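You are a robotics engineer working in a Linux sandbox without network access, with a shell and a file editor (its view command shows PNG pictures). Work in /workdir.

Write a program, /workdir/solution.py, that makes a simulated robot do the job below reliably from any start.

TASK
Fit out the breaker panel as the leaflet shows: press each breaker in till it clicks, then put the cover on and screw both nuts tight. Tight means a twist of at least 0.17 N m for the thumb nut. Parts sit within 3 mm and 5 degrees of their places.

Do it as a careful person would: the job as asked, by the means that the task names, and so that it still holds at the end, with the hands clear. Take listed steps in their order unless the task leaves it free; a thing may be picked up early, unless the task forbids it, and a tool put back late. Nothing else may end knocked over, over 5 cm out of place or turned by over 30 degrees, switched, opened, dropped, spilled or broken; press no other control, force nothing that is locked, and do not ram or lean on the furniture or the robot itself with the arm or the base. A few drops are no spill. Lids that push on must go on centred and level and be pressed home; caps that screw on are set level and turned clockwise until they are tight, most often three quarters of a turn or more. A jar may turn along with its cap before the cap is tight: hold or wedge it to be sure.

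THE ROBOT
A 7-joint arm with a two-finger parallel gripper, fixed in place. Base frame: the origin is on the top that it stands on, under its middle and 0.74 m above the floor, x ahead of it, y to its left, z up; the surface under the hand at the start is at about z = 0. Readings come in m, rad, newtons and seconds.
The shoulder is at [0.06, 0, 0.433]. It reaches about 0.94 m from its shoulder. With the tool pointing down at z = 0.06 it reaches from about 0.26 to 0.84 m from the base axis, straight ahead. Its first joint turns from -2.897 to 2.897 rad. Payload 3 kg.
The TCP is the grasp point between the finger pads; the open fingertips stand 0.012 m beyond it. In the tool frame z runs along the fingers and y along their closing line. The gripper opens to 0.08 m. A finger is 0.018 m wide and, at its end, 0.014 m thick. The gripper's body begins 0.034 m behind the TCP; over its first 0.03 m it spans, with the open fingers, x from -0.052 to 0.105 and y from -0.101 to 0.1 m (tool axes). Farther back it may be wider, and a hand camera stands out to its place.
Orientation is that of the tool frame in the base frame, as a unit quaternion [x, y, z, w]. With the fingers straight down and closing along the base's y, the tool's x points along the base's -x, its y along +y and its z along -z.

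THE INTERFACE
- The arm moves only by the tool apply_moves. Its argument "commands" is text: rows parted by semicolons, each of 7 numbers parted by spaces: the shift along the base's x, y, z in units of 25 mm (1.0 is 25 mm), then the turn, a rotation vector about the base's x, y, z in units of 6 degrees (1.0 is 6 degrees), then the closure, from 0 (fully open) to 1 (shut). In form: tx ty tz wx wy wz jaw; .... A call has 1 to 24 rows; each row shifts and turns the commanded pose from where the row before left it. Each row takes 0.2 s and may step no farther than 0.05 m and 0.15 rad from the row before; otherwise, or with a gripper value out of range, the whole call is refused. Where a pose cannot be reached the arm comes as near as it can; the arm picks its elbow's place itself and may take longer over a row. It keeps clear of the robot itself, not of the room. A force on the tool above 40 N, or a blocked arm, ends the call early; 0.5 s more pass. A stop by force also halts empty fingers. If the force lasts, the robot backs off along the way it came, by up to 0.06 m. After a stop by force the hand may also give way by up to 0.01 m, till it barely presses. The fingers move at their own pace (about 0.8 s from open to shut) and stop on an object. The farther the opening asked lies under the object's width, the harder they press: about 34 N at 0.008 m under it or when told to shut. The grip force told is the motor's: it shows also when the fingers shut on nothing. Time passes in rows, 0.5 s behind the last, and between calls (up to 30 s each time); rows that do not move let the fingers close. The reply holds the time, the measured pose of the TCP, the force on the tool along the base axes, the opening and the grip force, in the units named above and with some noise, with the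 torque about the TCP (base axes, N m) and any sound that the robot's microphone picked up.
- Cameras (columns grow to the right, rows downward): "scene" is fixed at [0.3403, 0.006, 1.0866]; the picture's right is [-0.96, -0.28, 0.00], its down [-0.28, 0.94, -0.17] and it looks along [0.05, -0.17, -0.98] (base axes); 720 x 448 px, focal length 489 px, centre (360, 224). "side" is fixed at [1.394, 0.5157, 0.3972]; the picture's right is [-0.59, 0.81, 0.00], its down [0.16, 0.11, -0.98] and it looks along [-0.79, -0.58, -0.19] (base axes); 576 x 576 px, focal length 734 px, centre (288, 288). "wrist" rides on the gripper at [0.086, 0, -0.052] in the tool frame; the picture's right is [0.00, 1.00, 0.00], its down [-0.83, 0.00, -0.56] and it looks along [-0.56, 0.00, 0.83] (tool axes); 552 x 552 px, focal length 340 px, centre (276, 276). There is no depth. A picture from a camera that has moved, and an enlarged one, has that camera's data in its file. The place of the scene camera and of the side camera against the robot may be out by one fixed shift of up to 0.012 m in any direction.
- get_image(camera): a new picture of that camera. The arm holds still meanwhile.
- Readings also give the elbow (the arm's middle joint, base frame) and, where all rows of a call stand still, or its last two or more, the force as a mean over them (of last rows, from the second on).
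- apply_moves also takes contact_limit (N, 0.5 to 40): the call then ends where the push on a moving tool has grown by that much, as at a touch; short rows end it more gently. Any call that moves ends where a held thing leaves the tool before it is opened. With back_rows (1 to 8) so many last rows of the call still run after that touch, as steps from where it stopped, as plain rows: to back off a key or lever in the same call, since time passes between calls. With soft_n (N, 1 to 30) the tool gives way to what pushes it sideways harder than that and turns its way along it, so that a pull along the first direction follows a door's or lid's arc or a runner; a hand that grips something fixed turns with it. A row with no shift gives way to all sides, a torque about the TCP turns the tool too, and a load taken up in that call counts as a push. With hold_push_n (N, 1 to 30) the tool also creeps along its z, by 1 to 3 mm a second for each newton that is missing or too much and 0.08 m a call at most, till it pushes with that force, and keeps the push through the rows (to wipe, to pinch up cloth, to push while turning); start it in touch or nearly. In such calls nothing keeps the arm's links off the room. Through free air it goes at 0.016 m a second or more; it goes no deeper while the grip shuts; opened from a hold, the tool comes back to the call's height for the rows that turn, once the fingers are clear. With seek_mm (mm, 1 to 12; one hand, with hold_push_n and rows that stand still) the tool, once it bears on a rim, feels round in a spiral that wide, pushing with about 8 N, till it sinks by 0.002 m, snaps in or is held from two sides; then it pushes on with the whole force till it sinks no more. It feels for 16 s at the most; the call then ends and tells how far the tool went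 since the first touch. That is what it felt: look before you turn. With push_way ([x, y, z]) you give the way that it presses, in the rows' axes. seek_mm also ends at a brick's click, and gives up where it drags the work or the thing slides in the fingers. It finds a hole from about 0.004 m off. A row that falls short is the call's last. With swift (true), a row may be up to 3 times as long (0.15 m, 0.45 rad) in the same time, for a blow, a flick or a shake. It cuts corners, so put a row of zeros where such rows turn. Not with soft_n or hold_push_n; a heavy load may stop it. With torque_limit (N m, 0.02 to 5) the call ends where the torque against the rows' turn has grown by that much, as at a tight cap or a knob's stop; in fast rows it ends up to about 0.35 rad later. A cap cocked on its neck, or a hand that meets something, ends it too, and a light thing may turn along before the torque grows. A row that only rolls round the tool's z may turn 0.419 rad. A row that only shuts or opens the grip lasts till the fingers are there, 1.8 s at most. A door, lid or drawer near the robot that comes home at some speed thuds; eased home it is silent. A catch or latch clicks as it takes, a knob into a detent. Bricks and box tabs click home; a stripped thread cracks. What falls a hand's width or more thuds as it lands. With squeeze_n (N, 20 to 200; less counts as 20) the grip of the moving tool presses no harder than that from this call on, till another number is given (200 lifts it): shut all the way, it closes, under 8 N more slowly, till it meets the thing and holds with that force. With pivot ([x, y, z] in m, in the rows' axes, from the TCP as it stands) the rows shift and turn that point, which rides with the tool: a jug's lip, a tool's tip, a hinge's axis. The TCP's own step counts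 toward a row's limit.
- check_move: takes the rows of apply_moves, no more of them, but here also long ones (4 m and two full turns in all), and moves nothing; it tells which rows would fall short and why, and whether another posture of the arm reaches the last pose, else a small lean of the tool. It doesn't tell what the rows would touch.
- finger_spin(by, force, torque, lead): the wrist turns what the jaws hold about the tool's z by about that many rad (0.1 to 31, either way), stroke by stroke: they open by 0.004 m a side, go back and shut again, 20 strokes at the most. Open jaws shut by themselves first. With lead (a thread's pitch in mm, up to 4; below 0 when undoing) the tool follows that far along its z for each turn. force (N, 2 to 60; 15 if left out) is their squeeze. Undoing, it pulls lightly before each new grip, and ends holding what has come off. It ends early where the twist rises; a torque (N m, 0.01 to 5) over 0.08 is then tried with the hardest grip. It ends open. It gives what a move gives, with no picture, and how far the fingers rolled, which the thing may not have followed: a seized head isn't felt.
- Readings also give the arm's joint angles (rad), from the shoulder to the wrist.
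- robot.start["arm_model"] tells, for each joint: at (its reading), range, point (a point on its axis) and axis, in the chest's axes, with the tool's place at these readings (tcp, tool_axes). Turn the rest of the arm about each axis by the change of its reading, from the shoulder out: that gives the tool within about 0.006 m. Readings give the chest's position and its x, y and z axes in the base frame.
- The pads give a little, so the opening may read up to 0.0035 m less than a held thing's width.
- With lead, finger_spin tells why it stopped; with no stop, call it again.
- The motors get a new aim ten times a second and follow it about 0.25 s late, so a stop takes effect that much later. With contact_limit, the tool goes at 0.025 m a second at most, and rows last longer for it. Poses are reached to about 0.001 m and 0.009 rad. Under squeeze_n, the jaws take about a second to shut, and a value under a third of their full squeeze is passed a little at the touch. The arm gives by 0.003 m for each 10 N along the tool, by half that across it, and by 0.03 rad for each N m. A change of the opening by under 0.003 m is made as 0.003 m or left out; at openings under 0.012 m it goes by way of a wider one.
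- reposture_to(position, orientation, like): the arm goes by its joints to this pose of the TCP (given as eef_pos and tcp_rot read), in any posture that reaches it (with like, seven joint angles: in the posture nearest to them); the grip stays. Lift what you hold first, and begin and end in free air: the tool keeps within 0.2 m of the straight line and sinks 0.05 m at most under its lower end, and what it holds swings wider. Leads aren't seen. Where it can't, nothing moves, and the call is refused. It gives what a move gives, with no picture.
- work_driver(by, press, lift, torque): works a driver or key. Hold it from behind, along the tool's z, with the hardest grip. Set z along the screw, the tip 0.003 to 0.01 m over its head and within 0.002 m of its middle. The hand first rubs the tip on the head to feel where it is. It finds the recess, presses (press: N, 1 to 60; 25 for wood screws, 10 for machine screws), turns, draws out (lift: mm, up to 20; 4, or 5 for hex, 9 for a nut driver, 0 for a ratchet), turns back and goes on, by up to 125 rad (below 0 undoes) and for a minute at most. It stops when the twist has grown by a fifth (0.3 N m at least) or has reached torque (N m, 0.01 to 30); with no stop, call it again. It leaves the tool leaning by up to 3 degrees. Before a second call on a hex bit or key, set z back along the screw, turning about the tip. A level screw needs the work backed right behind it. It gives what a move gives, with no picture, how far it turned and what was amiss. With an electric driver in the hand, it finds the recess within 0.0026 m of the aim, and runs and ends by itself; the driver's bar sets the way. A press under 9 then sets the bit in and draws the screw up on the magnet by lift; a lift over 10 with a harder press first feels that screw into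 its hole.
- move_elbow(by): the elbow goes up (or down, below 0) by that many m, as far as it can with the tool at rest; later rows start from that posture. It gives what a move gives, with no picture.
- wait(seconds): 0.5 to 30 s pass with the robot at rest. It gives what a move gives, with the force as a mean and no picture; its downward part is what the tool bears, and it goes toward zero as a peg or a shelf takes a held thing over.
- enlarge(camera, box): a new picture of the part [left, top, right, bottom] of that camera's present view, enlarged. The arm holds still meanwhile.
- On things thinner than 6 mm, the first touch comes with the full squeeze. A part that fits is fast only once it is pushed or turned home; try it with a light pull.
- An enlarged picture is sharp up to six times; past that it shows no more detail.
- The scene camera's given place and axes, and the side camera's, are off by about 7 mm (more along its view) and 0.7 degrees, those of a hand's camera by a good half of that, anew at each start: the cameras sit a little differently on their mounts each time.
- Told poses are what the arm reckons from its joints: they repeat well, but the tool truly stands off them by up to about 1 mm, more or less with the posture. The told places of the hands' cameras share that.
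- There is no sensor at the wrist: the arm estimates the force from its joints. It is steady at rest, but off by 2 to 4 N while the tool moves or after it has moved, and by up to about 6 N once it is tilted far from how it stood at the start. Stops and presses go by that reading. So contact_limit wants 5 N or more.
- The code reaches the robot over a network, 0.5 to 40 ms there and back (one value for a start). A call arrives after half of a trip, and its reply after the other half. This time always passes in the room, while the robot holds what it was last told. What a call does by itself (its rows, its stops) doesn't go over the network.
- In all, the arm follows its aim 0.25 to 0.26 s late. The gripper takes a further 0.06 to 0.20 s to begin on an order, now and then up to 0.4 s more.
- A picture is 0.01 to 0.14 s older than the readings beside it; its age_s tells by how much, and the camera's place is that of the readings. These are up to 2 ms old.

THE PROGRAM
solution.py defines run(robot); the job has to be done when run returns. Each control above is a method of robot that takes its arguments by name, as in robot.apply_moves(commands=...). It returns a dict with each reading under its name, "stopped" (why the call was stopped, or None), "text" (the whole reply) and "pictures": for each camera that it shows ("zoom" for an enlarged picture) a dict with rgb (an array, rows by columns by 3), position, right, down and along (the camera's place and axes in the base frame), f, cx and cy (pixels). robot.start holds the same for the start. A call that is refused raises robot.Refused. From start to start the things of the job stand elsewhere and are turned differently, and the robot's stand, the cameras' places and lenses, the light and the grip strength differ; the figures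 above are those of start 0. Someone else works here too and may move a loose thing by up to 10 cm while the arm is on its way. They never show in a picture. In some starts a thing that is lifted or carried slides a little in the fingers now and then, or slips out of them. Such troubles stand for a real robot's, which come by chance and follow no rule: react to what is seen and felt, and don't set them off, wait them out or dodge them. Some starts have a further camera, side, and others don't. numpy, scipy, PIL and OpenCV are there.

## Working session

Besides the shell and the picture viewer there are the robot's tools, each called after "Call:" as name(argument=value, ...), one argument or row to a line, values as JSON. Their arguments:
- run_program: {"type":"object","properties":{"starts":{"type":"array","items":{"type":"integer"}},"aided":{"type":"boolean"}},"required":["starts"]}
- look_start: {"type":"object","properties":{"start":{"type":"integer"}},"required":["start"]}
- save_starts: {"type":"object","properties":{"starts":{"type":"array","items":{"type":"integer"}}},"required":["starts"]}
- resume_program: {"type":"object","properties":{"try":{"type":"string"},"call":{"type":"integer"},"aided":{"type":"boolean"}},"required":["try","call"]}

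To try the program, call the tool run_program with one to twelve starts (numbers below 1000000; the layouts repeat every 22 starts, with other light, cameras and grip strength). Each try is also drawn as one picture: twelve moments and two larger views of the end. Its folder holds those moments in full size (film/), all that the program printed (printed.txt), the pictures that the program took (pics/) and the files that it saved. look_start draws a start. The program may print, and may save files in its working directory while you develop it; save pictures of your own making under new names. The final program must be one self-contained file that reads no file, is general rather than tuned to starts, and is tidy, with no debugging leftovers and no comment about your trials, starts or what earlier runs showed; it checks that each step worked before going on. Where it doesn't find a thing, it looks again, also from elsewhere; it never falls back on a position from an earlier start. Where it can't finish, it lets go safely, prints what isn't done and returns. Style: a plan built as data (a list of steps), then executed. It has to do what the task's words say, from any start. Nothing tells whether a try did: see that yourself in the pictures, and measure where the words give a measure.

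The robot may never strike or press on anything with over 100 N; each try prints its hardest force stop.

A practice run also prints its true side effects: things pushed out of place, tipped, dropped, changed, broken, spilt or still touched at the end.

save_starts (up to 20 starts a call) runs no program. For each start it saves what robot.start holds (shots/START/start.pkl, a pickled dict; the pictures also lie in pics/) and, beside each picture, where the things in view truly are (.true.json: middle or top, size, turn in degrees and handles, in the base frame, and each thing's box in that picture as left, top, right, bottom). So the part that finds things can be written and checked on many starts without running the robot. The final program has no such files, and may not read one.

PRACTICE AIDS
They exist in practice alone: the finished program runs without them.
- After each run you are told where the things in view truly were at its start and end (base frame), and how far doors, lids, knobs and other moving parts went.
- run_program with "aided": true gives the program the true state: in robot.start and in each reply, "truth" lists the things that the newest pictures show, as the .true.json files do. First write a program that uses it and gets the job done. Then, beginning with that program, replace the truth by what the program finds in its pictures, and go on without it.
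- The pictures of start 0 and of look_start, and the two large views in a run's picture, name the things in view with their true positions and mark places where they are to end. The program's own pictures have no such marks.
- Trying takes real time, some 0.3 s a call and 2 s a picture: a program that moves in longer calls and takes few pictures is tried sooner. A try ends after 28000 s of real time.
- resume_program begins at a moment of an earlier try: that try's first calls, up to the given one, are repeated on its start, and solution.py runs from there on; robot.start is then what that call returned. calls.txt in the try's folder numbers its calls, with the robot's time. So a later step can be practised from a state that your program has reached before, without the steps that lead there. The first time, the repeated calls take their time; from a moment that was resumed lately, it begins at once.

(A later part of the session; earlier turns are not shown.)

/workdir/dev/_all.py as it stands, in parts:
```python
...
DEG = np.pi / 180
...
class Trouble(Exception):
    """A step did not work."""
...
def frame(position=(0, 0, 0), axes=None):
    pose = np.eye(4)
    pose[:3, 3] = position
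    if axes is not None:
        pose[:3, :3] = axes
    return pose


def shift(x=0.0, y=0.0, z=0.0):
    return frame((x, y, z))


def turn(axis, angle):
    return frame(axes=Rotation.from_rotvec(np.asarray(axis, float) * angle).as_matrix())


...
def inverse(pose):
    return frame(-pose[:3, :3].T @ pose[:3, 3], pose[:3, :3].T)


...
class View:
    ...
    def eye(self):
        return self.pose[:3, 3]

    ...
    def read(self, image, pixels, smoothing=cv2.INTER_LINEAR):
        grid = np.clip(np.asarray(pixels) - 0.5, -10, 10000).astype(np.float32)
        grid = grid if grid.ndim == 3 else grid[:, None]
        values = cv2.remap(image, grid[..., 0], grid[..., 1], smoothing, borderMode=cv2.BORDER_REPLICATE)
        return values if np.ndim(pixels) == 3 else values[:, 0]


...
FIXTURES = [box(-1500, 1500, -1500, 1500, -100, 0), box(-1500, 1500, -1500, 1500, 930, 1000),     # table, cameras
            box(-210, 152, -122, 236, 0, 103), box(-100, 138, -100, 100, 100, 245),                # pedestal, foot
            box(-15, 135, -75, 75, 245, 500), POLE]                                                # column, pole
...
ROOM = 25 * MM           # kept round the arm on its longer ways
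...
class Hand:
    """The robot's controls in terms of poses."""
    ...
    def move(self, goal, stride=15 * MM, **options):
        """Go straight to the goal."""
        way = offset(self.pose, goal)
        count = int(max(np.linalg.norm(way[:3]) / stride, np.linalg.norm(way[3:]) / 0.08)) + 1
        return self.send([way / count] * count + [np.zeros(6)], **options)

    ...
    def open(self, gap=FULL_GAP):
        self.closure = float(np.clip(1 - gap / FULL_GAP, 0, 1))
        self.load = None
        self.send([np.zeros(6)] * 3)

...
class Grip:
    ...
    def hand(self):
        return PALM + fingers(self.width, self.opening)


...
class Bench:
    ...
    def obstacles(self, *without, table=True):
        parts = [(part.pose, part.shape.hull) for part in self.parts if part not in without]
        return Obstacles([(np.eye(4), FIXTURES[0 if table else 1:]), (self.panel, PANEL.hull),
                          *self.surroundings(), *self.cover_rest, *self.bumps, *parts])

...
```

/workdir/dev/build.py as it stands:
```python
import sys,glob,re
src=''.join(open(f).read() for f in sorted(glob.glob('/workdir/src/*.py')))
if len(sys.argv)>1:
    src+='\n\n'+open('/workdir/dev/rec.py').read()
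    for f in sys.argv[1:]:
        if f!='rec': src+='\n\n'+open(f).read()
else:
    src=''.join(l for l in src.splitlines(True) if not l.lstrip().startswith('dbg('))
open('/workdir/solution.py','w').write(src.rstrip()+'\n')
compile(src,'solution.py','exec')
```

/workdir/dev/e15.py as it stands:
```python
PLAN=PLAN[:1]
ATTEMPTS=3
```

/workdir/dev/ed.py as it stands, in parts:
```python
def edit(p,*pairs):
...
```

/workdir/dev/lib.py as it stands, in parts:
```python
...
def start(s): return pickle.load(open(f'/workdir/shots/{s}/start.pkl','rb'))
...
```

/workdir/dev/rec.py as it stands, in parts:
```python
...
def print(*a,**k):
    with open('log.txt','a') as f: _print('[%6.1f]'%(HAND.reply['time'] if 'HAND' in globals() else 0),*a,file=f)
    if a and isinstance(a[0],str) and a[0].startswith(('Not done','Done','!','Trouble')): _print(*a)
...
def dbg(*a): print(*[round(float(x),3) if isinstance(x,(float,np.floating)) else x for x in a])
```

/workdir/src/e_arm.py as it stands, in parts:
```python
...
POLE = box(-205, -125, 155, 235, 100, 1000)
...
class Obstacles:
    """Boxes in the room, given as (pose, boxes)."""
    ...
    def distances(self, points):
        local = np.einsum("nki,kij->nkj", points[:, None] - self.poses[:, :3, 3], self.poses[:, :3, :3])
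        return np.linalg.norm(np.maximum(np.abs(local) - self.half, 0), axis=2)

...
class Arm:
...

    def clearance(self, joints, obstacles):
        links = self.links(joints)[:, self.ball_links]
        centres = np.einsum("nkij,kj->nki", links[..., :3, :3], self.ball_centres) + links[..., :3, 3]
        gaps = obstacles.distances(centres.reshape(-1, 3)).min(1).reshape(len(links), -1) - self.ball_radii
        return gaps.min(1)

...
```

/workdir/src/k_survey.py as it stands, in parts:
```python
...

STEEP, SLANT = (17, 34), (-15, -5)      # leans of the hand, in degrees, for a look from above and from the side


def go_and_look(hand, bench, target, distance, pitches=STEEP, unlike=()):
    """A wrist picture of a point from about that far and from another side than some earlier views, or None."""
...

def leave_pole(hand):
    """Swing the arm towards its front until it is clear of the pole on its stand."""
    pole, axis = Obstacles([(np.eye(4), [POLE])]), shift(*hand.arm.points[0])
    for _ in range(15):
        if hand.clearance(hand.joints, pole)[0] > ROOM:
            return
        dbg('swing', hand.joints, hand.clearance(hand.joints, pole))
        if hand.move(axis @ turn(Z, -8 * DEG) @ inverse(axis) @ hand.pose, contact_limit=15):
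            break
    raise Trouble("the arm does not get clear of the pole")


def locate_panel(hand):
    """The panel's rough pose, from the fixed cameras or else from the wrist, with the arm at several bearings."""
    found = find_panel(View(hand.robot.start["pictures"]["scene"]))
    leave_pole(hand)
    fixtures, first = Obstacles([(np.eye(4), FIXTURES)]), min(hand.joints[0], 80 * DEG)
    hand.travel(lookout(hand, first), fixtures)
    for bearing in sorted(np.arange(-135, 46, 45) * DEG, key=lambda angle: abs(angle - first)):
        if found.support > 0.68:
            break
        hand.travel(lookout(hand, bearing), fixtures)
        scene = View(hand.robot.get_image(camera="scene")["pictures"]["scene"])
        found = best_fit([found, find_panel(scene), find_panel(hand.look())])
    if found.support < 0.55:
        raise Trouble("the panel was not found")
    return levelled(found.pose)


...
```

```bash
cd /workdir && python3 - <<'E'
exec(open('dev/ed.py').read())
edit('e_arm.py',('''    def clearance(self, joints, obstacles):
        links = self.links(joints)[:, self.ball_links]
        centres = np.einsum("nkij,kj->nki", links[..., :3, :3], self.ball_centres) + links[..., :3, 3]
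        gaps = obstacles.distances(centres.reshape(-1, 3)).min(1).reshape(len(links), -1) - self.ball_radii
''','''    def balls(self, joints):
        """The centres of the balls that stand for the arm, from the elbow to the hand."""
        links = self.links(joints)[:, self.ball_links]
        return np.einsum("nkij,kj->nki", links[..., :3, :3], self.ball_centres) + links[..., :3, 3]

    def clearance(self, joints, obstacles):
        centres = self.balls(joints)
        gaps = obstacles.distances(centres.reshape(-1, 3)).min(1).reshape(len(centres), -1) - self.ball_radii
'''))
edit('k_survey.py',(('def leave_pole(hand):','def locate_panel'),'''def behind_pole(hand):
    """Whether the arm reaches round the back of the pole on its stand."""
    x, y, _ = (np.vstack([hand.arm.points[0], hand.arm.balls(hand.joints)[0]]) - POLE.mean(0)).T
    return np.unwrap(np.arctan2(y, x))[-1] < -np.pi


def leave_pole(hand):
    """Bring the arm to the front of the pole and swing it clear."""
    if behind_pole(hand):
        for place in ROUND_THE_POLE:
            if hand.move(frame(place, hand.pose[:3, :3]), contact_limit=15):
                raise Trouble("the arm was stopped on its way round the pole")
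    pole, axis = Obstacles([(np.eye(4), [POLE])]), shift(*hand.arm.points[0])
    for _ in range(8):
        if hand.clearance(hand.joints, pole)[0] > ROOM:
            return
        dbg('swing', hand.joints, hand.clearance(hand.joints, pole))
        if hand.move(axis @ turn(Z, -8 * DEG) @ inverse(axis) @ hand.pose, contact_limit=15):
            break
    raise Trouble("the arm does not get clear of the pole")


'''),('''STEEP, SLANT = (17, 34), (-15, -5)      # leans of the hand, in degrees, for a look from above and from the side
''','''STEEP, SLANT = (17, 34), (-15, -5)      # leans of the hand, in degrees, for a look from above and from the side
ROUND_THE_POLE = [(-0.12, 0.4, 0.5), (-0.36, 0.36, 0.58), (-0.38, 0.15, 0.6), (-0.33, -0.05, 0.6), (-0.15, -0.1, 0.62),
                  (0.2, 0, 0.6), (0.36, 0.1, 0.45)]      # behind it and over the shoulder to the front
'''))
E
sed -n 1,45p src/k_survey.py | tail -32; python3 -c "
print([22*k+9 for k in range(140,160)]); print([22*k+12 for k in range(140,160)])"
```

```text
    tools[:, :3, 3] = eyes - tools[:, :3, :3] @ CAMERA[:3, 3]
    obstacles = bench.obstacles()
    joints, strain = hand.arm.postures(tools, obstacles, ROOM)
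    cost = strain + 0.3 * np.abs(joints - hand.joints).sum(1) + np.where(hand.clearance(joints, obstacles) > ROOM, 0, np.inf)
    for view in unlike:
        cost += 12 * ramp(-np.linalg.norm(ways - unit(target - view.eye), axis=1), -0.6, 0)
    for k, eye in enumerate(eyes):
        cost[k] += 6 * any(hidden(carry(inverse(pose), [target]), carry(inverse(pose), eye), solids)[0]
                           for pose, solids in bench.blinds()[:3])
    if not np.isfinite(cost.min()):
        return None
    hand.travel(joints[cost.argmin()], obstacles)
    return hand.look()


def lookout(hand, bearing):
    """The posture with the hand drawn in and raised, towards a bearing."""
    tool = shift(*hand.arm.points[0][:2]) @ turn(Z, bearing) @ shift(0.33, 0, 0.42) @ DOWN
    return hand.arm.solve(tool, np.r_[bearing, hand.joints[1:6], 0])[0][0]


def behind_pole(hand):
    """Whether the arm reaches round the back of the pole on its stand."""
    x, y, _ = (np.vstack([hand.arm.points[0], hand.arm.balls(hand.joints)[0]]) - POLE.mean(0)).T
    return np.unwrap(np.arctan2(y, x))[-1] < -np.pi


def leave_pole(hand):
    """Bring the arm to the front of the pole and swing it clear."""
    if behind_pole(hand):
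        for place in ROUND_THE_POLE:
            if hand.move(frame(place, hand.pose[:3, :3]), contact_limit=15):
[3089, 3111, 3133, 3155, 3177, 3199, 3221, 3243, 3265, 3287, 3309, 3331, 3353, 3375, 3397, 3419, 3441, 3463, 3485, 3507]
[3092, 3114, 3136, 3158, 3180, 3202, 3224, 3246, 3268, 3290, 3312, 3334, 3356, 3378, 3400, 3422, 3444, 3466, 3488, 3510]
```

Call:
save_starts(
  starts=[3089,3111,3133,3155,3177,3199,3221,3243,3265,3287,3309,3331,3353,3375,3397,3419,3441,3463,3485,3507],
)

```text
shots/3089: start.pkl, pics/000_scene.true.json, pics/000_wrist.true.json, pics/000_side.true.json
shots/3111: start.pkl, pics/000_scene.true.json, pics/000_wrist.true.json, pics/000_side.true.json
shots/3133: start.pkl, pics/000_scene.true.json, pics/000_wrist.true.json, pics/000_side.true.json
shots/3155: start.pkl, pics/000_scene.true.json, pics/000_wrist.true.json, pics/000_side.true.json
shots/3177: start.pkl, pics/000_scene.true.json, pics/000_wrist.true.json, pics/000_side.true.json
shots/3199: start.pkl, pics/000_scene.true.json, pics/000_wrist.true.json, pics/000_side.true.json
shots/3221: start.pkl, pics/000_scene.true.json, pics/000_wrist.true.json, pics/000_side.true.json
shots/3243: start.pkl, pics/000_scene.true.json, pics/000_wrist.true.json, pics/000_side.true.json
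shots/3265: start.pkl, pics/000_scene.true.json, pics/000_wrist.true.json, pics/000_side.true.json
shots/3287: start.pkl, pics/000_scene.true.json, pics/000_wrist.true.json, pics/000_side.true.json
shots/3309: start.pkl, pics/000_scene.true.json, pics/000_wrist.true.json, pics/000_side.true.json
shots/3331: start.pkl, pics/000_scene.true.json, pics/000_wrist.true.json, pics/000_side.true.json
shots/3353: start.pkl, pics/000_scene.true.json, pics/000_wrist.true.json, pics/000_side.true.json
shots/3375: start.pkl, pics/000_scene.true.json, pics/000_wrist.true.json, pics/000_side.true.json
shots/3397: start.pkl, pics/000_scene.true.json, pics/000_wrist.true.json, pics/000_side.true.json
shots/3419: start.pkl, pics/000_scene.true.json, pics/000_wrist.true.json, pics/000_side.true.json
shots/3441: start.pkl, pics/000_scene.true.json, pics/000_wrist.true.json, pics/000_side.true.json
shots/3463: start.pkl, pics/000_scene.true.json, pics/000_wrist.true.json, pics/000_side.true.json
shots/3485: start.pkl, pics/000_scene.true.json, pics/000_wrist.true.json, pics/000_side.true.json
shots/3507: start.pkl, pics/000_scene.true.json, pics/000_wrist.true.json, pics/000_side.true.json
```

Call:
save_starts(
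  starts=[3092,3114,3136,3158,3180,3202,3224,3246,3268,3290,3312,3334,3356,3378,3400,3422,3444,3466,3488,3510],
)

```text
shots/3092: start.pkl, pics/000_scene.true.json, pics/000_wrist.true.json, pics/000_side.true.json
shots/3114: start.pkl, pics/000_scene.true.json, pics/000_wrist.true.json, pics/000_side.true.json
shots/3136: start.pkl, pics/000_scene.true.json, pics/000_wrist.true.json, pics/000_side.true.json
shots/3158: start.pkl, pics/000_scene.true.json, pics/000_wrist.true.json, pics/000_side.true.json
shots/3180: start.pkl, pics/000_scene.true.json, pics/000_wrist.true.json, pics/000_side.true.json
shots/3202: start.pkl, pics/000_scene.true.json, pics/000_wrist.true.json, pics/000_side.true.json
shots/3224: start.pkl, pics/000_scene.true.json, pics/000_wrist.true.json, pics/000_side.true.json
shots/3246: start.pkl, pics/000_scene.true.json, pics/000_wrist.true.json, pics/000_side.true.json
shots/3268: start.pkl, pics/000_scene.true.json, pics/000_wrist.true.json, pics/000_side.true.json
shots/3290: start.pkl, pics/000_scene.true.json, pics/000_wrist.true.json, pics/000_side.true.json
shots/3312: start.pkl, pics/000_scene.true.json, pics/000_wrist.true.json, pics/000_side.true.json
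shots/3334: start.pkl, pics/000_scene.true.json, pics/000_wrist.true.json, pics/000_side.true.json
shots/3356: start.pkl, pics/000_scene.true.json, pics/000_wrist.true.json, pics/000_side.true.json
shots/3378: start.pkl, pics/000_scene.true.json, pics/000_wrist.true.json, pics/000_side.true.json
shots/3400: start.pkl, pics/000_scene.true.json, pics/000_wrist.true.json, pics/000_side.true.json
shots/3422: start.pkl, pics/000_scene.true.json, pics/000_wrist.true.json, pics/000_side.true.json
shots/3444: start.pkl, pics/000_scene.true.json, pics/000_wrist.true.json, pics/000_side.true.json
shots/3466: start.pkl, pics/000_scene.true.json, pics/000_wrist.true.json, pics/000_side.true.json
shots/3488: start.pkl, pics/000_scene.true.json, pics/000_wrist.true.json, pics/000_side.true.json
shots/3510: start.pkl, pics/000_scene.true.json, pics/000_wrist.true.json, pics/000_side.true.json
```

```bash
cd /workdir && cat > dev/t_56.py <<'E'
exec(open('dev/lib.py').read())
class R: pass
S=sorted(int(x) for x in os.listdir('shots'))
pole=Obstacles([(np.eye(4),[POLE])])
for s in S:
    r=R(); r.start=start(s); h=Hand(r)
    c=h.clearance(h.joints,pole)[0]
    fx=Obstacles([(np.eye(4),FIXTURES[:-1])])
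    c2=h.clearance(h.joints,fx)[0]
    if c<.025 or c2<.025 or behind_pole(h) or abs(h.joints[2])>.5 or h.joints[0]>1.6: print(s,s%22,h.joints.round(2),h.pose[:3,3].round(2),round(c,3),round(c2,3),behind_pole(h),flush=True)
E
python3 dev/t_56.py
```

```text
53 9 [ 0.94 -0.9   1.07  2.72  0.85  1.15  1.34] [-0.09  0.32  0.35] -0.058 0.04 True
1006 16 [ 0.44 -0.21 -0.75  2.61 -0.22  0.7  -0.13] [ 0.47 -0.12  0.31] 0.04 0.04 False
1023 11 [ 1.67  0.03 -0.    2.22  0.    0.89  1.66] [0.01 0.53 0.36] 0.04 0.04 False
1024 12 [ 1.75 -0.37  0.19  2.68  0.09  0.83  1.86] [-0.08  0.37  0.35] -0.037 0.04 False
1028 16 [ 0.25 -0.3  -0.76  2.56 -0.28  0.82 -0.29] [ 0.44 -0.21  0.34] 0.04 0.04 False
2004 2 [ 0.14 -0.37 -0.81  2.5  -0.33  0.93 -0.42] [ 0.4  -0.27  0.37] 0.04 0.04 False
2011 9 [ 2.25  0.22 -0.23  2.17  0.08  0.75  1.97] [-0.18  0.5   0.29] -0.012 0.04 False
2017 15 [ 0.19 -0.36 -0.7   2.51 -0.29  0.93 -0.3 ] [ 0.43 -0.22  0.38] 0.04 0.04 False
2024 0 [ 0.23 -0.3  -0.73  2.55 -0.27  0.83 -0.3 ] [ 0.44 -0.21  0.35] 0.04 0.04 False
2036 12 [ 1.61  0.09 -0.01  2.28  0.    0.77  1.59] [0.05 0.52 0.32] 0.04 0.04 False
2046 0 [ 0.08 -0.35 -0.63  2.59 -0.27  0.86 -0.34] [ 0.42 -0.22  0.35] 0.04 0.04 False
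2055 9 [ 1.11 -0.38  0.52  2.64  0.24  0.84  1.43] [0.04 0.4  0.35] 0.012 0.04 False
2057 11 [ 1.1  -0.33  0.52  2.66  0.23  0.78  1.43] [0.05 0.4  0.33] 0.018 0.04 False
2077 9 [ 1.07 -0.13  0.55  2.42  0.09  0.84  1.55] [0.04 0.47 0.35] 0.039 0.04 False
2078 10 [ 0.36 -0.25 -0.77  2.59 -0.26  0.75 -0.2 ] [ 0.46 -0.16  0.32] 0.04 0.04 False
2102 12 [ 2.21  0.1  -0.3   2.42  0.05  0.63  1.87] [-0.1   0.47  0.27] -0.016 0.04 False
2121 9 [ 1.95  0.04 -0.03  2.19  0.    0.91  1.92] [-0.12  0.51  0.37] -0.005 0.04 False
2168 12 [ 1.09 -0.42  0.66  2.7   0.34  0.81  1.46] [0.   0.38 0.33] -0.022 0.04 False
3092 12 [ 1.74  0.13 -0.13  2.25  0.02  0.76  1.6 ] [0.03 0.54 0.31] 0.04 0.04 False
3111 9 [ 0.99 -0.27  0.76  2.67  0.29  0.68  1.5 ] [0.  0.4 0.3] -0.013 0.04 False
3158 12 [ 2.11  0.2  -0.43  2.19  0.12  0.78  1.61] [-0.01  0.55  0.31] 0.029 0.04 False
3177 9 [ 1.09 -0.42  0.62  2.68  0.32  0.84  1.44] [0.01 0.39 0.34] -0.014 0.04 False
3246 12 [ 0.99 -0.23  0.87  2.63  0.28  0.68  1.63] [-0.05  0.41  0.3 ] -0.042 0.04 False
3268 12 [ 2.18  0.19 -0.44  2.13  0.1   0.85  1.68] [-0.04  0.55  0.33] 0.026 0.04 False
3353 9 [ 1.   -0.4   0.77  2.7   0.39  0.77  1.44] [-0.    0.38  0.32] -0.03 0.04 False
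3356 12 [ 1.87 -0.01  0.13  2.32  0.    0.83  2.  ] [-0.15  0.46  0.35] -0.043 0.04 False
3419 9 [ 2.14  0.05 -0.24  2.47  0.02  0.62  1.88] [-0.09  0.45  0.27] -0.024 0.04 False
3441 9 [1.74 0.   0.   2.45 0.   0.69 1.74] [-0.02  0.47  0.3 ] 0.023 0.04 False
3444 12 [1.74 0.01 0.   2.19 0.   0.93 1.74] [-0.03  0.53  0.38] 0.037 0.04 False
3463 9 [ 0.91 -0.87  1.17  2.75  0.93  1.07  1.32] [-0.09  0.32  0.31] -0.058 0.04 True
3488 12 [ 1.08 -0.21  0.84  2.62  0.25  0.68  1.72] [-0.08  0.4   0.3 ] -0.052 0.04 False
3510 12 [ 0.85 -0.16  1.02  2.37  0.18  0.86  1.75] [-0.09  0.46  0.36] -0.041 0.04 False
```

```bash
cd /workdir && python3 dev/build.py dev/e15.py
```

```text
(no output)
```

Call:
run_program(
  starts=[3463,3488,3510,3246,3356,3353,53],
  aided=true,
)

```text
start 3463: the program ran to its end; ended at 130 s after 47 calls; force stops 0; side effects: none; picture: runs/057_start3463/film.png
truly, at the start (base frame, m): panel cover middle [0.238, 0.244, 0.03], turned 175.0 degrees; red double breaker middle [0.442, 0.666, 0.025], turned 135.0 degrees; green breaker middle [0.401, 0.51, 0.037], turned 156.0 degrees; blue breaker middle [0.151, 0.422, 0.012], turned -38.0 degrees; green breaker middle [0.149, 0.761, 0.012], turned 102.0 degrees; yellow double breaker middle [0.087, 0.536, 0.025], turned -42.0 degrees; blue breaker middle [0.245, 0.643, 0.012], turned 67.0 degrees; thumb nut middle [0.332, 0.654, 0.007], turned 48.0 degrees; thumb nut middle [0.065, 0.381, 0.007], turned 109.0 degrees
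truly, at the end (base frame, m): panel cover middle [0.238, 0.244, 0.03], turned 175.0 degrees; red double breaker middle [0.442, 0.666, 0.025], turned 135.0 degrees; green breaker middle [0.401, 0.51, 0.037], turned 156.0 degrees; blue breaker middle [0.151, 0.422, 0.012], turned -38.0 degrees; green breaker middle [0.149, 0.761, 0.012], turned 102.0 degrees; yellow double breaker middle [0.087, 0.536, 0.025], turned -42.0 degrees; blue breaker middle [0.245, 0.643, 0.012], turned 67.0 degrees; thumb nut middle [0.332, 0.654, 0.007], turned 48.0 degrees; thumb nut middle [0.065, 0.381, 0.007], turned 109.0 degrees; ridge cap middle [0.45, 0.924, 0.013], turned 0.0 degrees; panel leaflet middle [0.552, 0.372, 0.133], turned -87.0 degrees; chimney roof middle [0.45, 0.994, 0.018], turned 0.0 degrees
Done: the panel is fitted out.

start 3488: the program ran to its end; ended at 63 s after 42 calls; force stops 0; side effects: none; picture: runs/057_start3488/film.png
truly, at the start (base frame, m): panel cover middle [0.305, 0.212, 0.03], turned -166.0 degrees; red double breaker middle [0.4, 0.744, 0.025], turned -129.0 degrees; green breaker middle [0.381, 0.624, 0.012], turned -82.0 degrees; blue breaker middle [0.173, 0.591, 0.012], turned 163.0 degrees; green breaker middle [0.046, 0.621, 0.012], turned 124.0 degrees; yellow double breaker middle [0.096, 0.333, 0.025], turned 72.0 degrees; blue breaker middle [0.079, 0.472, 0.012], turned -56.0 degrees; thumb nut middle [0.256, 0.658, 0.007], turned -104.0 degrees; thumb nut middle [0.163, 0.423, 0.007], turned 173.0 degrees
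truly, at the end (base frame, m): panel cover middle [0.305, 0.212, 0.03], turned -166.0 degrees; red double breaker middle [0.4, 0.744, 0.025], turned -129.0 degrees; green breaker middle [0.381, 0.624, 0.012], turned -82.0 degrees; blue breaker middle [0.173, 0.591, 0.012], turned 163.0 degrees; green breaker middle [0.046, 0.621, 0.012], turned 124.0 degrees; yellow double breaker middle [0.096, 0.333, 0.025], turned 72.0 degrees; blue breaker middle [0.079, 0.472, 0.012], turned -56.0 degrees; thumb nut middle [0.256, 0.658, 0.007], turned -104.0 degrees; thumb nut middle [0.163, 0.423, 0.007], turned 173.0 degrees; panel leaflet middle [0.566, 0.451, 0.133], turned -91.0 degrees; ridge cap middle [0.45, 0.924, 0.013], turned 0.0 degrees; chimney roof middle [0.45, 0.994, 0.018], turned 0.0 degrees
Done: the panel is fitted out.

start 3510: the program ran to its end; ended at 73 s after 41 calls; force stops 0; side effects: none; picture: runs/057_start3510/film.png
truly, at the start (base frame, m): panel cover middle [0.305, 0.212, 0.03], turned -166.0 degrees; red double breaker middle [0.4, 0.744, 0.025], turned -129.0 degrees; green breaker middle [0.381, 0.624, 0.012], turned -82.0 degrees; blue breaker middle [0.173, 0.591, 0.012], turned 163.0 degrees; green breaker middle [0.046, 0.621, 0.012], turned 124.0 degrees; yellow double breaker middle [0.096, 0.333, 0.025], turned 72.0 degrees; blue breaker middle [0.079, 0.472, 0.012], turned -56.0 degrees; thumb nut middle [0.256, 0.658, 0.007], turned -104.0 degrees; thumb nut middle [0.163, 0.423, 0.007], turned 173.0 degrees
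truly, at the end (base frame, m): panel cover middle [0.305, 0.212, 0.03], turned -166.0 degrees; red double breaker middle [0.4, 0.744, 0.025], turned -129.0 degrees; green breaker middle [0.381, 0.624, 0.012], turned -82.0 degrees; blue breaker middle [0.173, 0.591, 0.012], turned 163.0 degrees; green breaker middle [0.046, 0.621, 0.012], turned 124.0 degrees; yellow double breaker middle [0.096, 0.333, 0.025], turned 72.0 degrees; blue breaker middle [0.079, 0.472, 0.012], turned -56.0 degrees; thumb nut middle [0.256, 0.658, 0.007], turned -104.0 degrees; thumb nut middle [0.163, 0.423, 0.007], turned 173.0 degrees; panel leaflet middle [0.566, 0.451, 0.133], turned -91.0 degrees; ridge cap middle [0.45, 0.924, 0.013], turned 0.0 degrees; chimney roof middle [0.45, 0.994, 0.018], turned 0.0 degrees; yard sign middle [0.615, 0.924, 0.018], turned -78.0 degrees
Done: the panel is fitted out.

start 3246: the program ran to its end; ended at 64 s after 41 calls; force stops 0; side effects: none; picture: runs/057_start3246/film.png
truly, at the start (base frame, m): panel cover middle [0.305, 0.212, 0.03], turned -166.0 degrees; red double breaker middle [0.4, 0.744, 0.025], turned -129.0 degrees; green breaker middle [0.381, 0.624, 0.012], turned -82.0 degrees; blue breaker middle [0.173, 0.591, 0.012], turned 163.0 degrees; green breaker middle [0.046, 0.621, 0.012], turned 124.0 degrees; yellow double breaker middle [0.096, 0.333, 0.025], turned 72.0 degrees; blue breaker middle [0.079, 0.472, 0.012], turned -56.0 degrees; thumb nut middle [0.256, 0.658, 0.007], turned -104.0 degrees; thumb nut middle [0.163, 0.423, 0.007], turned 173.0 degrees
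truly, at the end (base frame, m): panel cover middle [0.305, 0.212, 0.03], turned -166.0 degrees; red double breaker middle [0.4, 0.744, 0.025], turned -129.0 degrees; green breaker middle [0.381, 0.624, 0.012], turned -82.0 degrees; blue breaker middle [0.173, 0.591, 0.012], turned 163.0 degrees; green breaker middle [0.046, 0.621, 0.012], turned 124.0 degrees; yellow double breaker middle [0.096, 0.333, 0.025], turned 72.0 degrees; blue breaker middle [0.079, 0.472, 0.012], turned -56.0 degrees; thumb nut middle [0.256, 0.658, 0.007], turned -104.0 degrees; thumb nut middle [0.163, 0.423, 0.007], turned 173.0 degrees; panel leaflet middle [0.566, 0.451, 0.133], turned -91.0 degrees; ridge cap middle [0.45, 0.924, 0.013], turned 0.0 degrees; chimney roof middle [0.45, 0.994, 0.018], turned 0.0 degrees
Done: the panel is fitted out.

start 3356: the program ran to its end; ended at 72 s after 42 calls; force stops 0; side effects: none; picture: runs/057_start3356/film.png
truly, at the start (base frame, m): panel cover middle [0.305, 0.212, 0.03], turned -166.0 degrees; red double breaker middle [0.4, 0.744, 0.025], turned -129.0 degrees; green breaker middle [0.381, 0.624, 0.012], turned -82.0 degrees; blue breaker middle [0.173, 0.591, 0.012], turned 163.0 degrees; green breaker middle [0.046, 0.621, 0.012], turned 124.0 degrees; yellow double breaker middle [0.096, 0.333, 0.025], turned 72.0 degrees; blue breaker middle [0.079, 0.472, 0.012], turned -56.0 degrees; thumb nut middle [0.256, 0.658, 0.007], turned -104.0 degrees; thumb nut middle [0.163, 0.423, 0.007], turned 173.0 degrees
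truly, at the end (base frame, m): panel cover middle [0.305, 0.212, 0.03], turned -166.0 degrees; red double breaker middle [0.4, 0.744, 0.025], turned -129.0 degrees; green breaker middle [0.381, 0.624, 0.012], turned -82.0 degrees; blue breaker middle [0.173, 0.591, 0.012], turned 163.0 degrees; green breaker middle [0.046, 0.621, 0.012], turned 124.0 degrees; yellow double breaker middle [0.096, 0.333, 0.025], turned 72.0 degrees; blue breaker middle [0.079, 0.472, 0.012], turned -56.0 degrees; thumb nut middle [0.256, 0.658, 0.007], turned -104.0 degrees; thumb nut middle [0.163, 0.423, 0.007], turned 173.0 degrees; panel leaflet middle [0.566, 0.451, 0.133], turned -91.0 degrees; ridge cap middle [0.45, 0.924, 0.013], turned 0.0 degrees; chimney roof middle [0.45, 0.994, 0.018], turned 0.0 degrees
Done: the panel is fitted out.

start 3353: the program ran to its end; ended at 66 s after 41 calls; force stops 0; side effects: none; picture: runs/057_start3353/film.png
truly, at the start (base frame, m): panel cover middle [0.238, 0.244, 0.03], turned 175.0 degrees; red double breaker middle [0.442, 0.666, 0.025], turned 135.0 degrees; green breaker middle [0.401, 0.51, 0.037], turned 156.0 degrees; blue breaker middle [0.151, 0.422, 0.012], turned -38.0 degrees; green breaker middle [0.149, 0.761, 0.012], turned 102.0 degrees; yellow double breaker middle [0.087, 0.536, 0.025], turned -42.0 degrees; blue breaker middle [0.245, 0.643, 0.012], turned 67.0 degrees; thumb nut middle [0.332, 0.654, 0.007], turned 48.0 degrees; thumb nut middle [0.065, 0.381, 0.007], turned 109.0 degrees; cover rest middle [0.238, 0.244, 0.009], turned -95.0 degrees
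truly, at the end (base frame, m): panel cover middle [0.238, 0.244, 0.03], turned 175.0 degrees; red double breaker middle [0.442, 0.666, 0.025], turned 135.0 degrees; green breaker middle [0.401, 0.51, 0.037], turned 156.0 degrees; blue breaker middle [0.151, 0.422, 0.012], turned -38.0 degrees; green breaker middle [0.149, 0.761, 0.012], turned 102.0 degrees; yellow double breaker middle [0.087, 0.536, 0.025], turned -42.0 degrees; blue breaker middle [0.245, 0.643, 0.012], turned 67.0 degrees; thumb nut middle [0.332, 0.654, 0.007], turned 48.0 degrees; thumb nut middle [0.065, 0.381, 0.007], turned 109.0 degrees; ridge cap middle [0.45, 0.924, 0.013], turned 0.0 degrees; panel leaflet middle [0.552, 0.372, 0.133], turned -87.0 degrees; chimney roof middle [0.45, 0.994, 0.018], turned 0.0 degrees
Done: the panel is fitted out.

start 53: the program ran to its end; ended at 129 s after 47 calls; force stops 0; side effects: none; picture: runs/057_start53/film.png
truly, at the start (base frame, m): panel cover middle [0.238, 0.244, 0.03], turned 175.0 degrees; red double breaker middle [0.442, 0.666, 0.025], turned 135.0 degrees; green breaker middle [0.401, 0.51, 0.037], turned 156.0 degrees; blue breaker middle [0.151, 0.422, 0.012], turned -38.0 degrees; green breaker middle [0.149, 0.761, 0.012], turned 102.0 degrees; yellow double breaker middle [0.087, 0.536, 0.025], turned -42.0 degrees; blue breaker middle [0.245, 0.643, 0.012], turned 67.0 degrees; thumb nut middle [0.332, 0.654, 0.007], turned 48.0 degrees; thumb nut middle [0.065, 0.381, 0.007], turned 109.0 degrees
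truly, at the end (base frame, m): panel cover middle [0.238, 0.244, 0.03], turned 175.0 degrees; red double breaker middle [0.442, 0.666, 0.025], turned 135.0 degrees; green breaker middle [0.401, 0.51, 0.037], turned 156.0 degrees; blue breaker middle [0.151, 0.422, 0.012], turned -38.0 degrees; green breaker middle [0.149, 0.761, 0.012], turned 102.0 degrees; yellow double breaker middle [0.087, 0.536, 0.025], turned -42.0 degrees; blue breaker middle [0.245, 0.643, 0.012], turned 67.0 degrees; thumb nut middle [0.332, 0.654, 0.007], turned 48.0 degrees; thumb nut middle [0.065, 0.381, 0.007], turned 109.0 degrees; ridge cap middle [0.45, 0.924, 0.013], turned 0.0 degrees; panel leaflet middle [0.552, 0.372, 0.133], turned -87.0 degrees; chimney roof middle [0.45, 0.994, 0.018], turned 0.0 degrees; yard sign middle [0.615, 0.924, 0.018], turned -78.0 degrees
Done: the panel is fitted out.
```

```bash
cd /workdir && for r in runs/055_*; do echo == $r; grep -E "swing|Trouble|reach|Done|missing|Refused|STOP" $r/log.txt | cut -c1-200 | head -12; done
```

```text
== runs/055_*grep: runs/055_*/log.txt: No such file or directory
```

```bash
cd /workdir && for r in runs/057_*; do echo == $r; grep -E "swing|Trouble|reach|Done|missing|Refused|STOP" $r/log.txt | cut -c1-200 | head -12; done; python3 dev/build.py; python3 dev/lint.py 125; wc -l solution.py
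```

```text
== runs/057_start3246
[   0.0] swing [ 0.99  -0.234  0.871  2.63   0.284  0.684  1.627] [-0.0421]
[   6.5] swing [ 0.902 -0.223  0.817  2.632  0.258  0.681  1.646] [-0.0061]
[  58.9] missing []
[  63.9] Done: the panel is fitted out.
== runs/057_start3353
[   0.0] swing [ 1.004 -0.396  0.766  2.704  0.394  0.771  1.438] [-0.0296]
[   6.7] swing [ 0.908 -0.379  0.717  2.705  0.368  0.764  1.457] [0.0053]
[  61.1] missing []
[  66.1] Done: the panel is fitted out.
== runs/057_start3356
[   0.0] swing [ 1.868 -0.014  0.133  2.32   0.003  0.834  1.997] [-0.0431]
[   7.0] swing [ 1.78  -0.014  0.079  2.32   0.007  0.833  1.99 ] [-0.0081]
[  65.0] missing []
[  71.8] Done: the panel is fitted out.
== runs/057_start3463
[ 126.6] missing []
[ 130.1] Done: the panel is fitted out.
== runs/057_start3488
[   0.0] swing [ 1.079 -0.206  0.843  2.618  0.246  0.677  1.717] [-0.0521]
[   6.8] swing [ 0.993 -0.192  0.785  2.618  0.225  0.674  1.728] [-0.0167]
[   9.9] swing [ 0.906 -0.183  0.731  2.618  0.197  0.674  1.751] [0.0219]
[  60.6] missing []
[  63.4] Done: the panel is fitted out.
== runs/057_start3510
[   0.0] swing [ 0.852 -0.157  1.025  2.37   0.176  0.862  1.752] [-0.0409]
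[   7.1] swing [ 0.775 -0.141  0.962  2.37   0.157  0.862  1.766] [0.0004]
[  65.4] missing []
[  73.2] Done: the panel is fitted out.
== runs/057_start53
[ 124.2] missing []
[ 128.8] Done: the panel is fitted out.
unused def run
2387 lines
2387 solution.py
```

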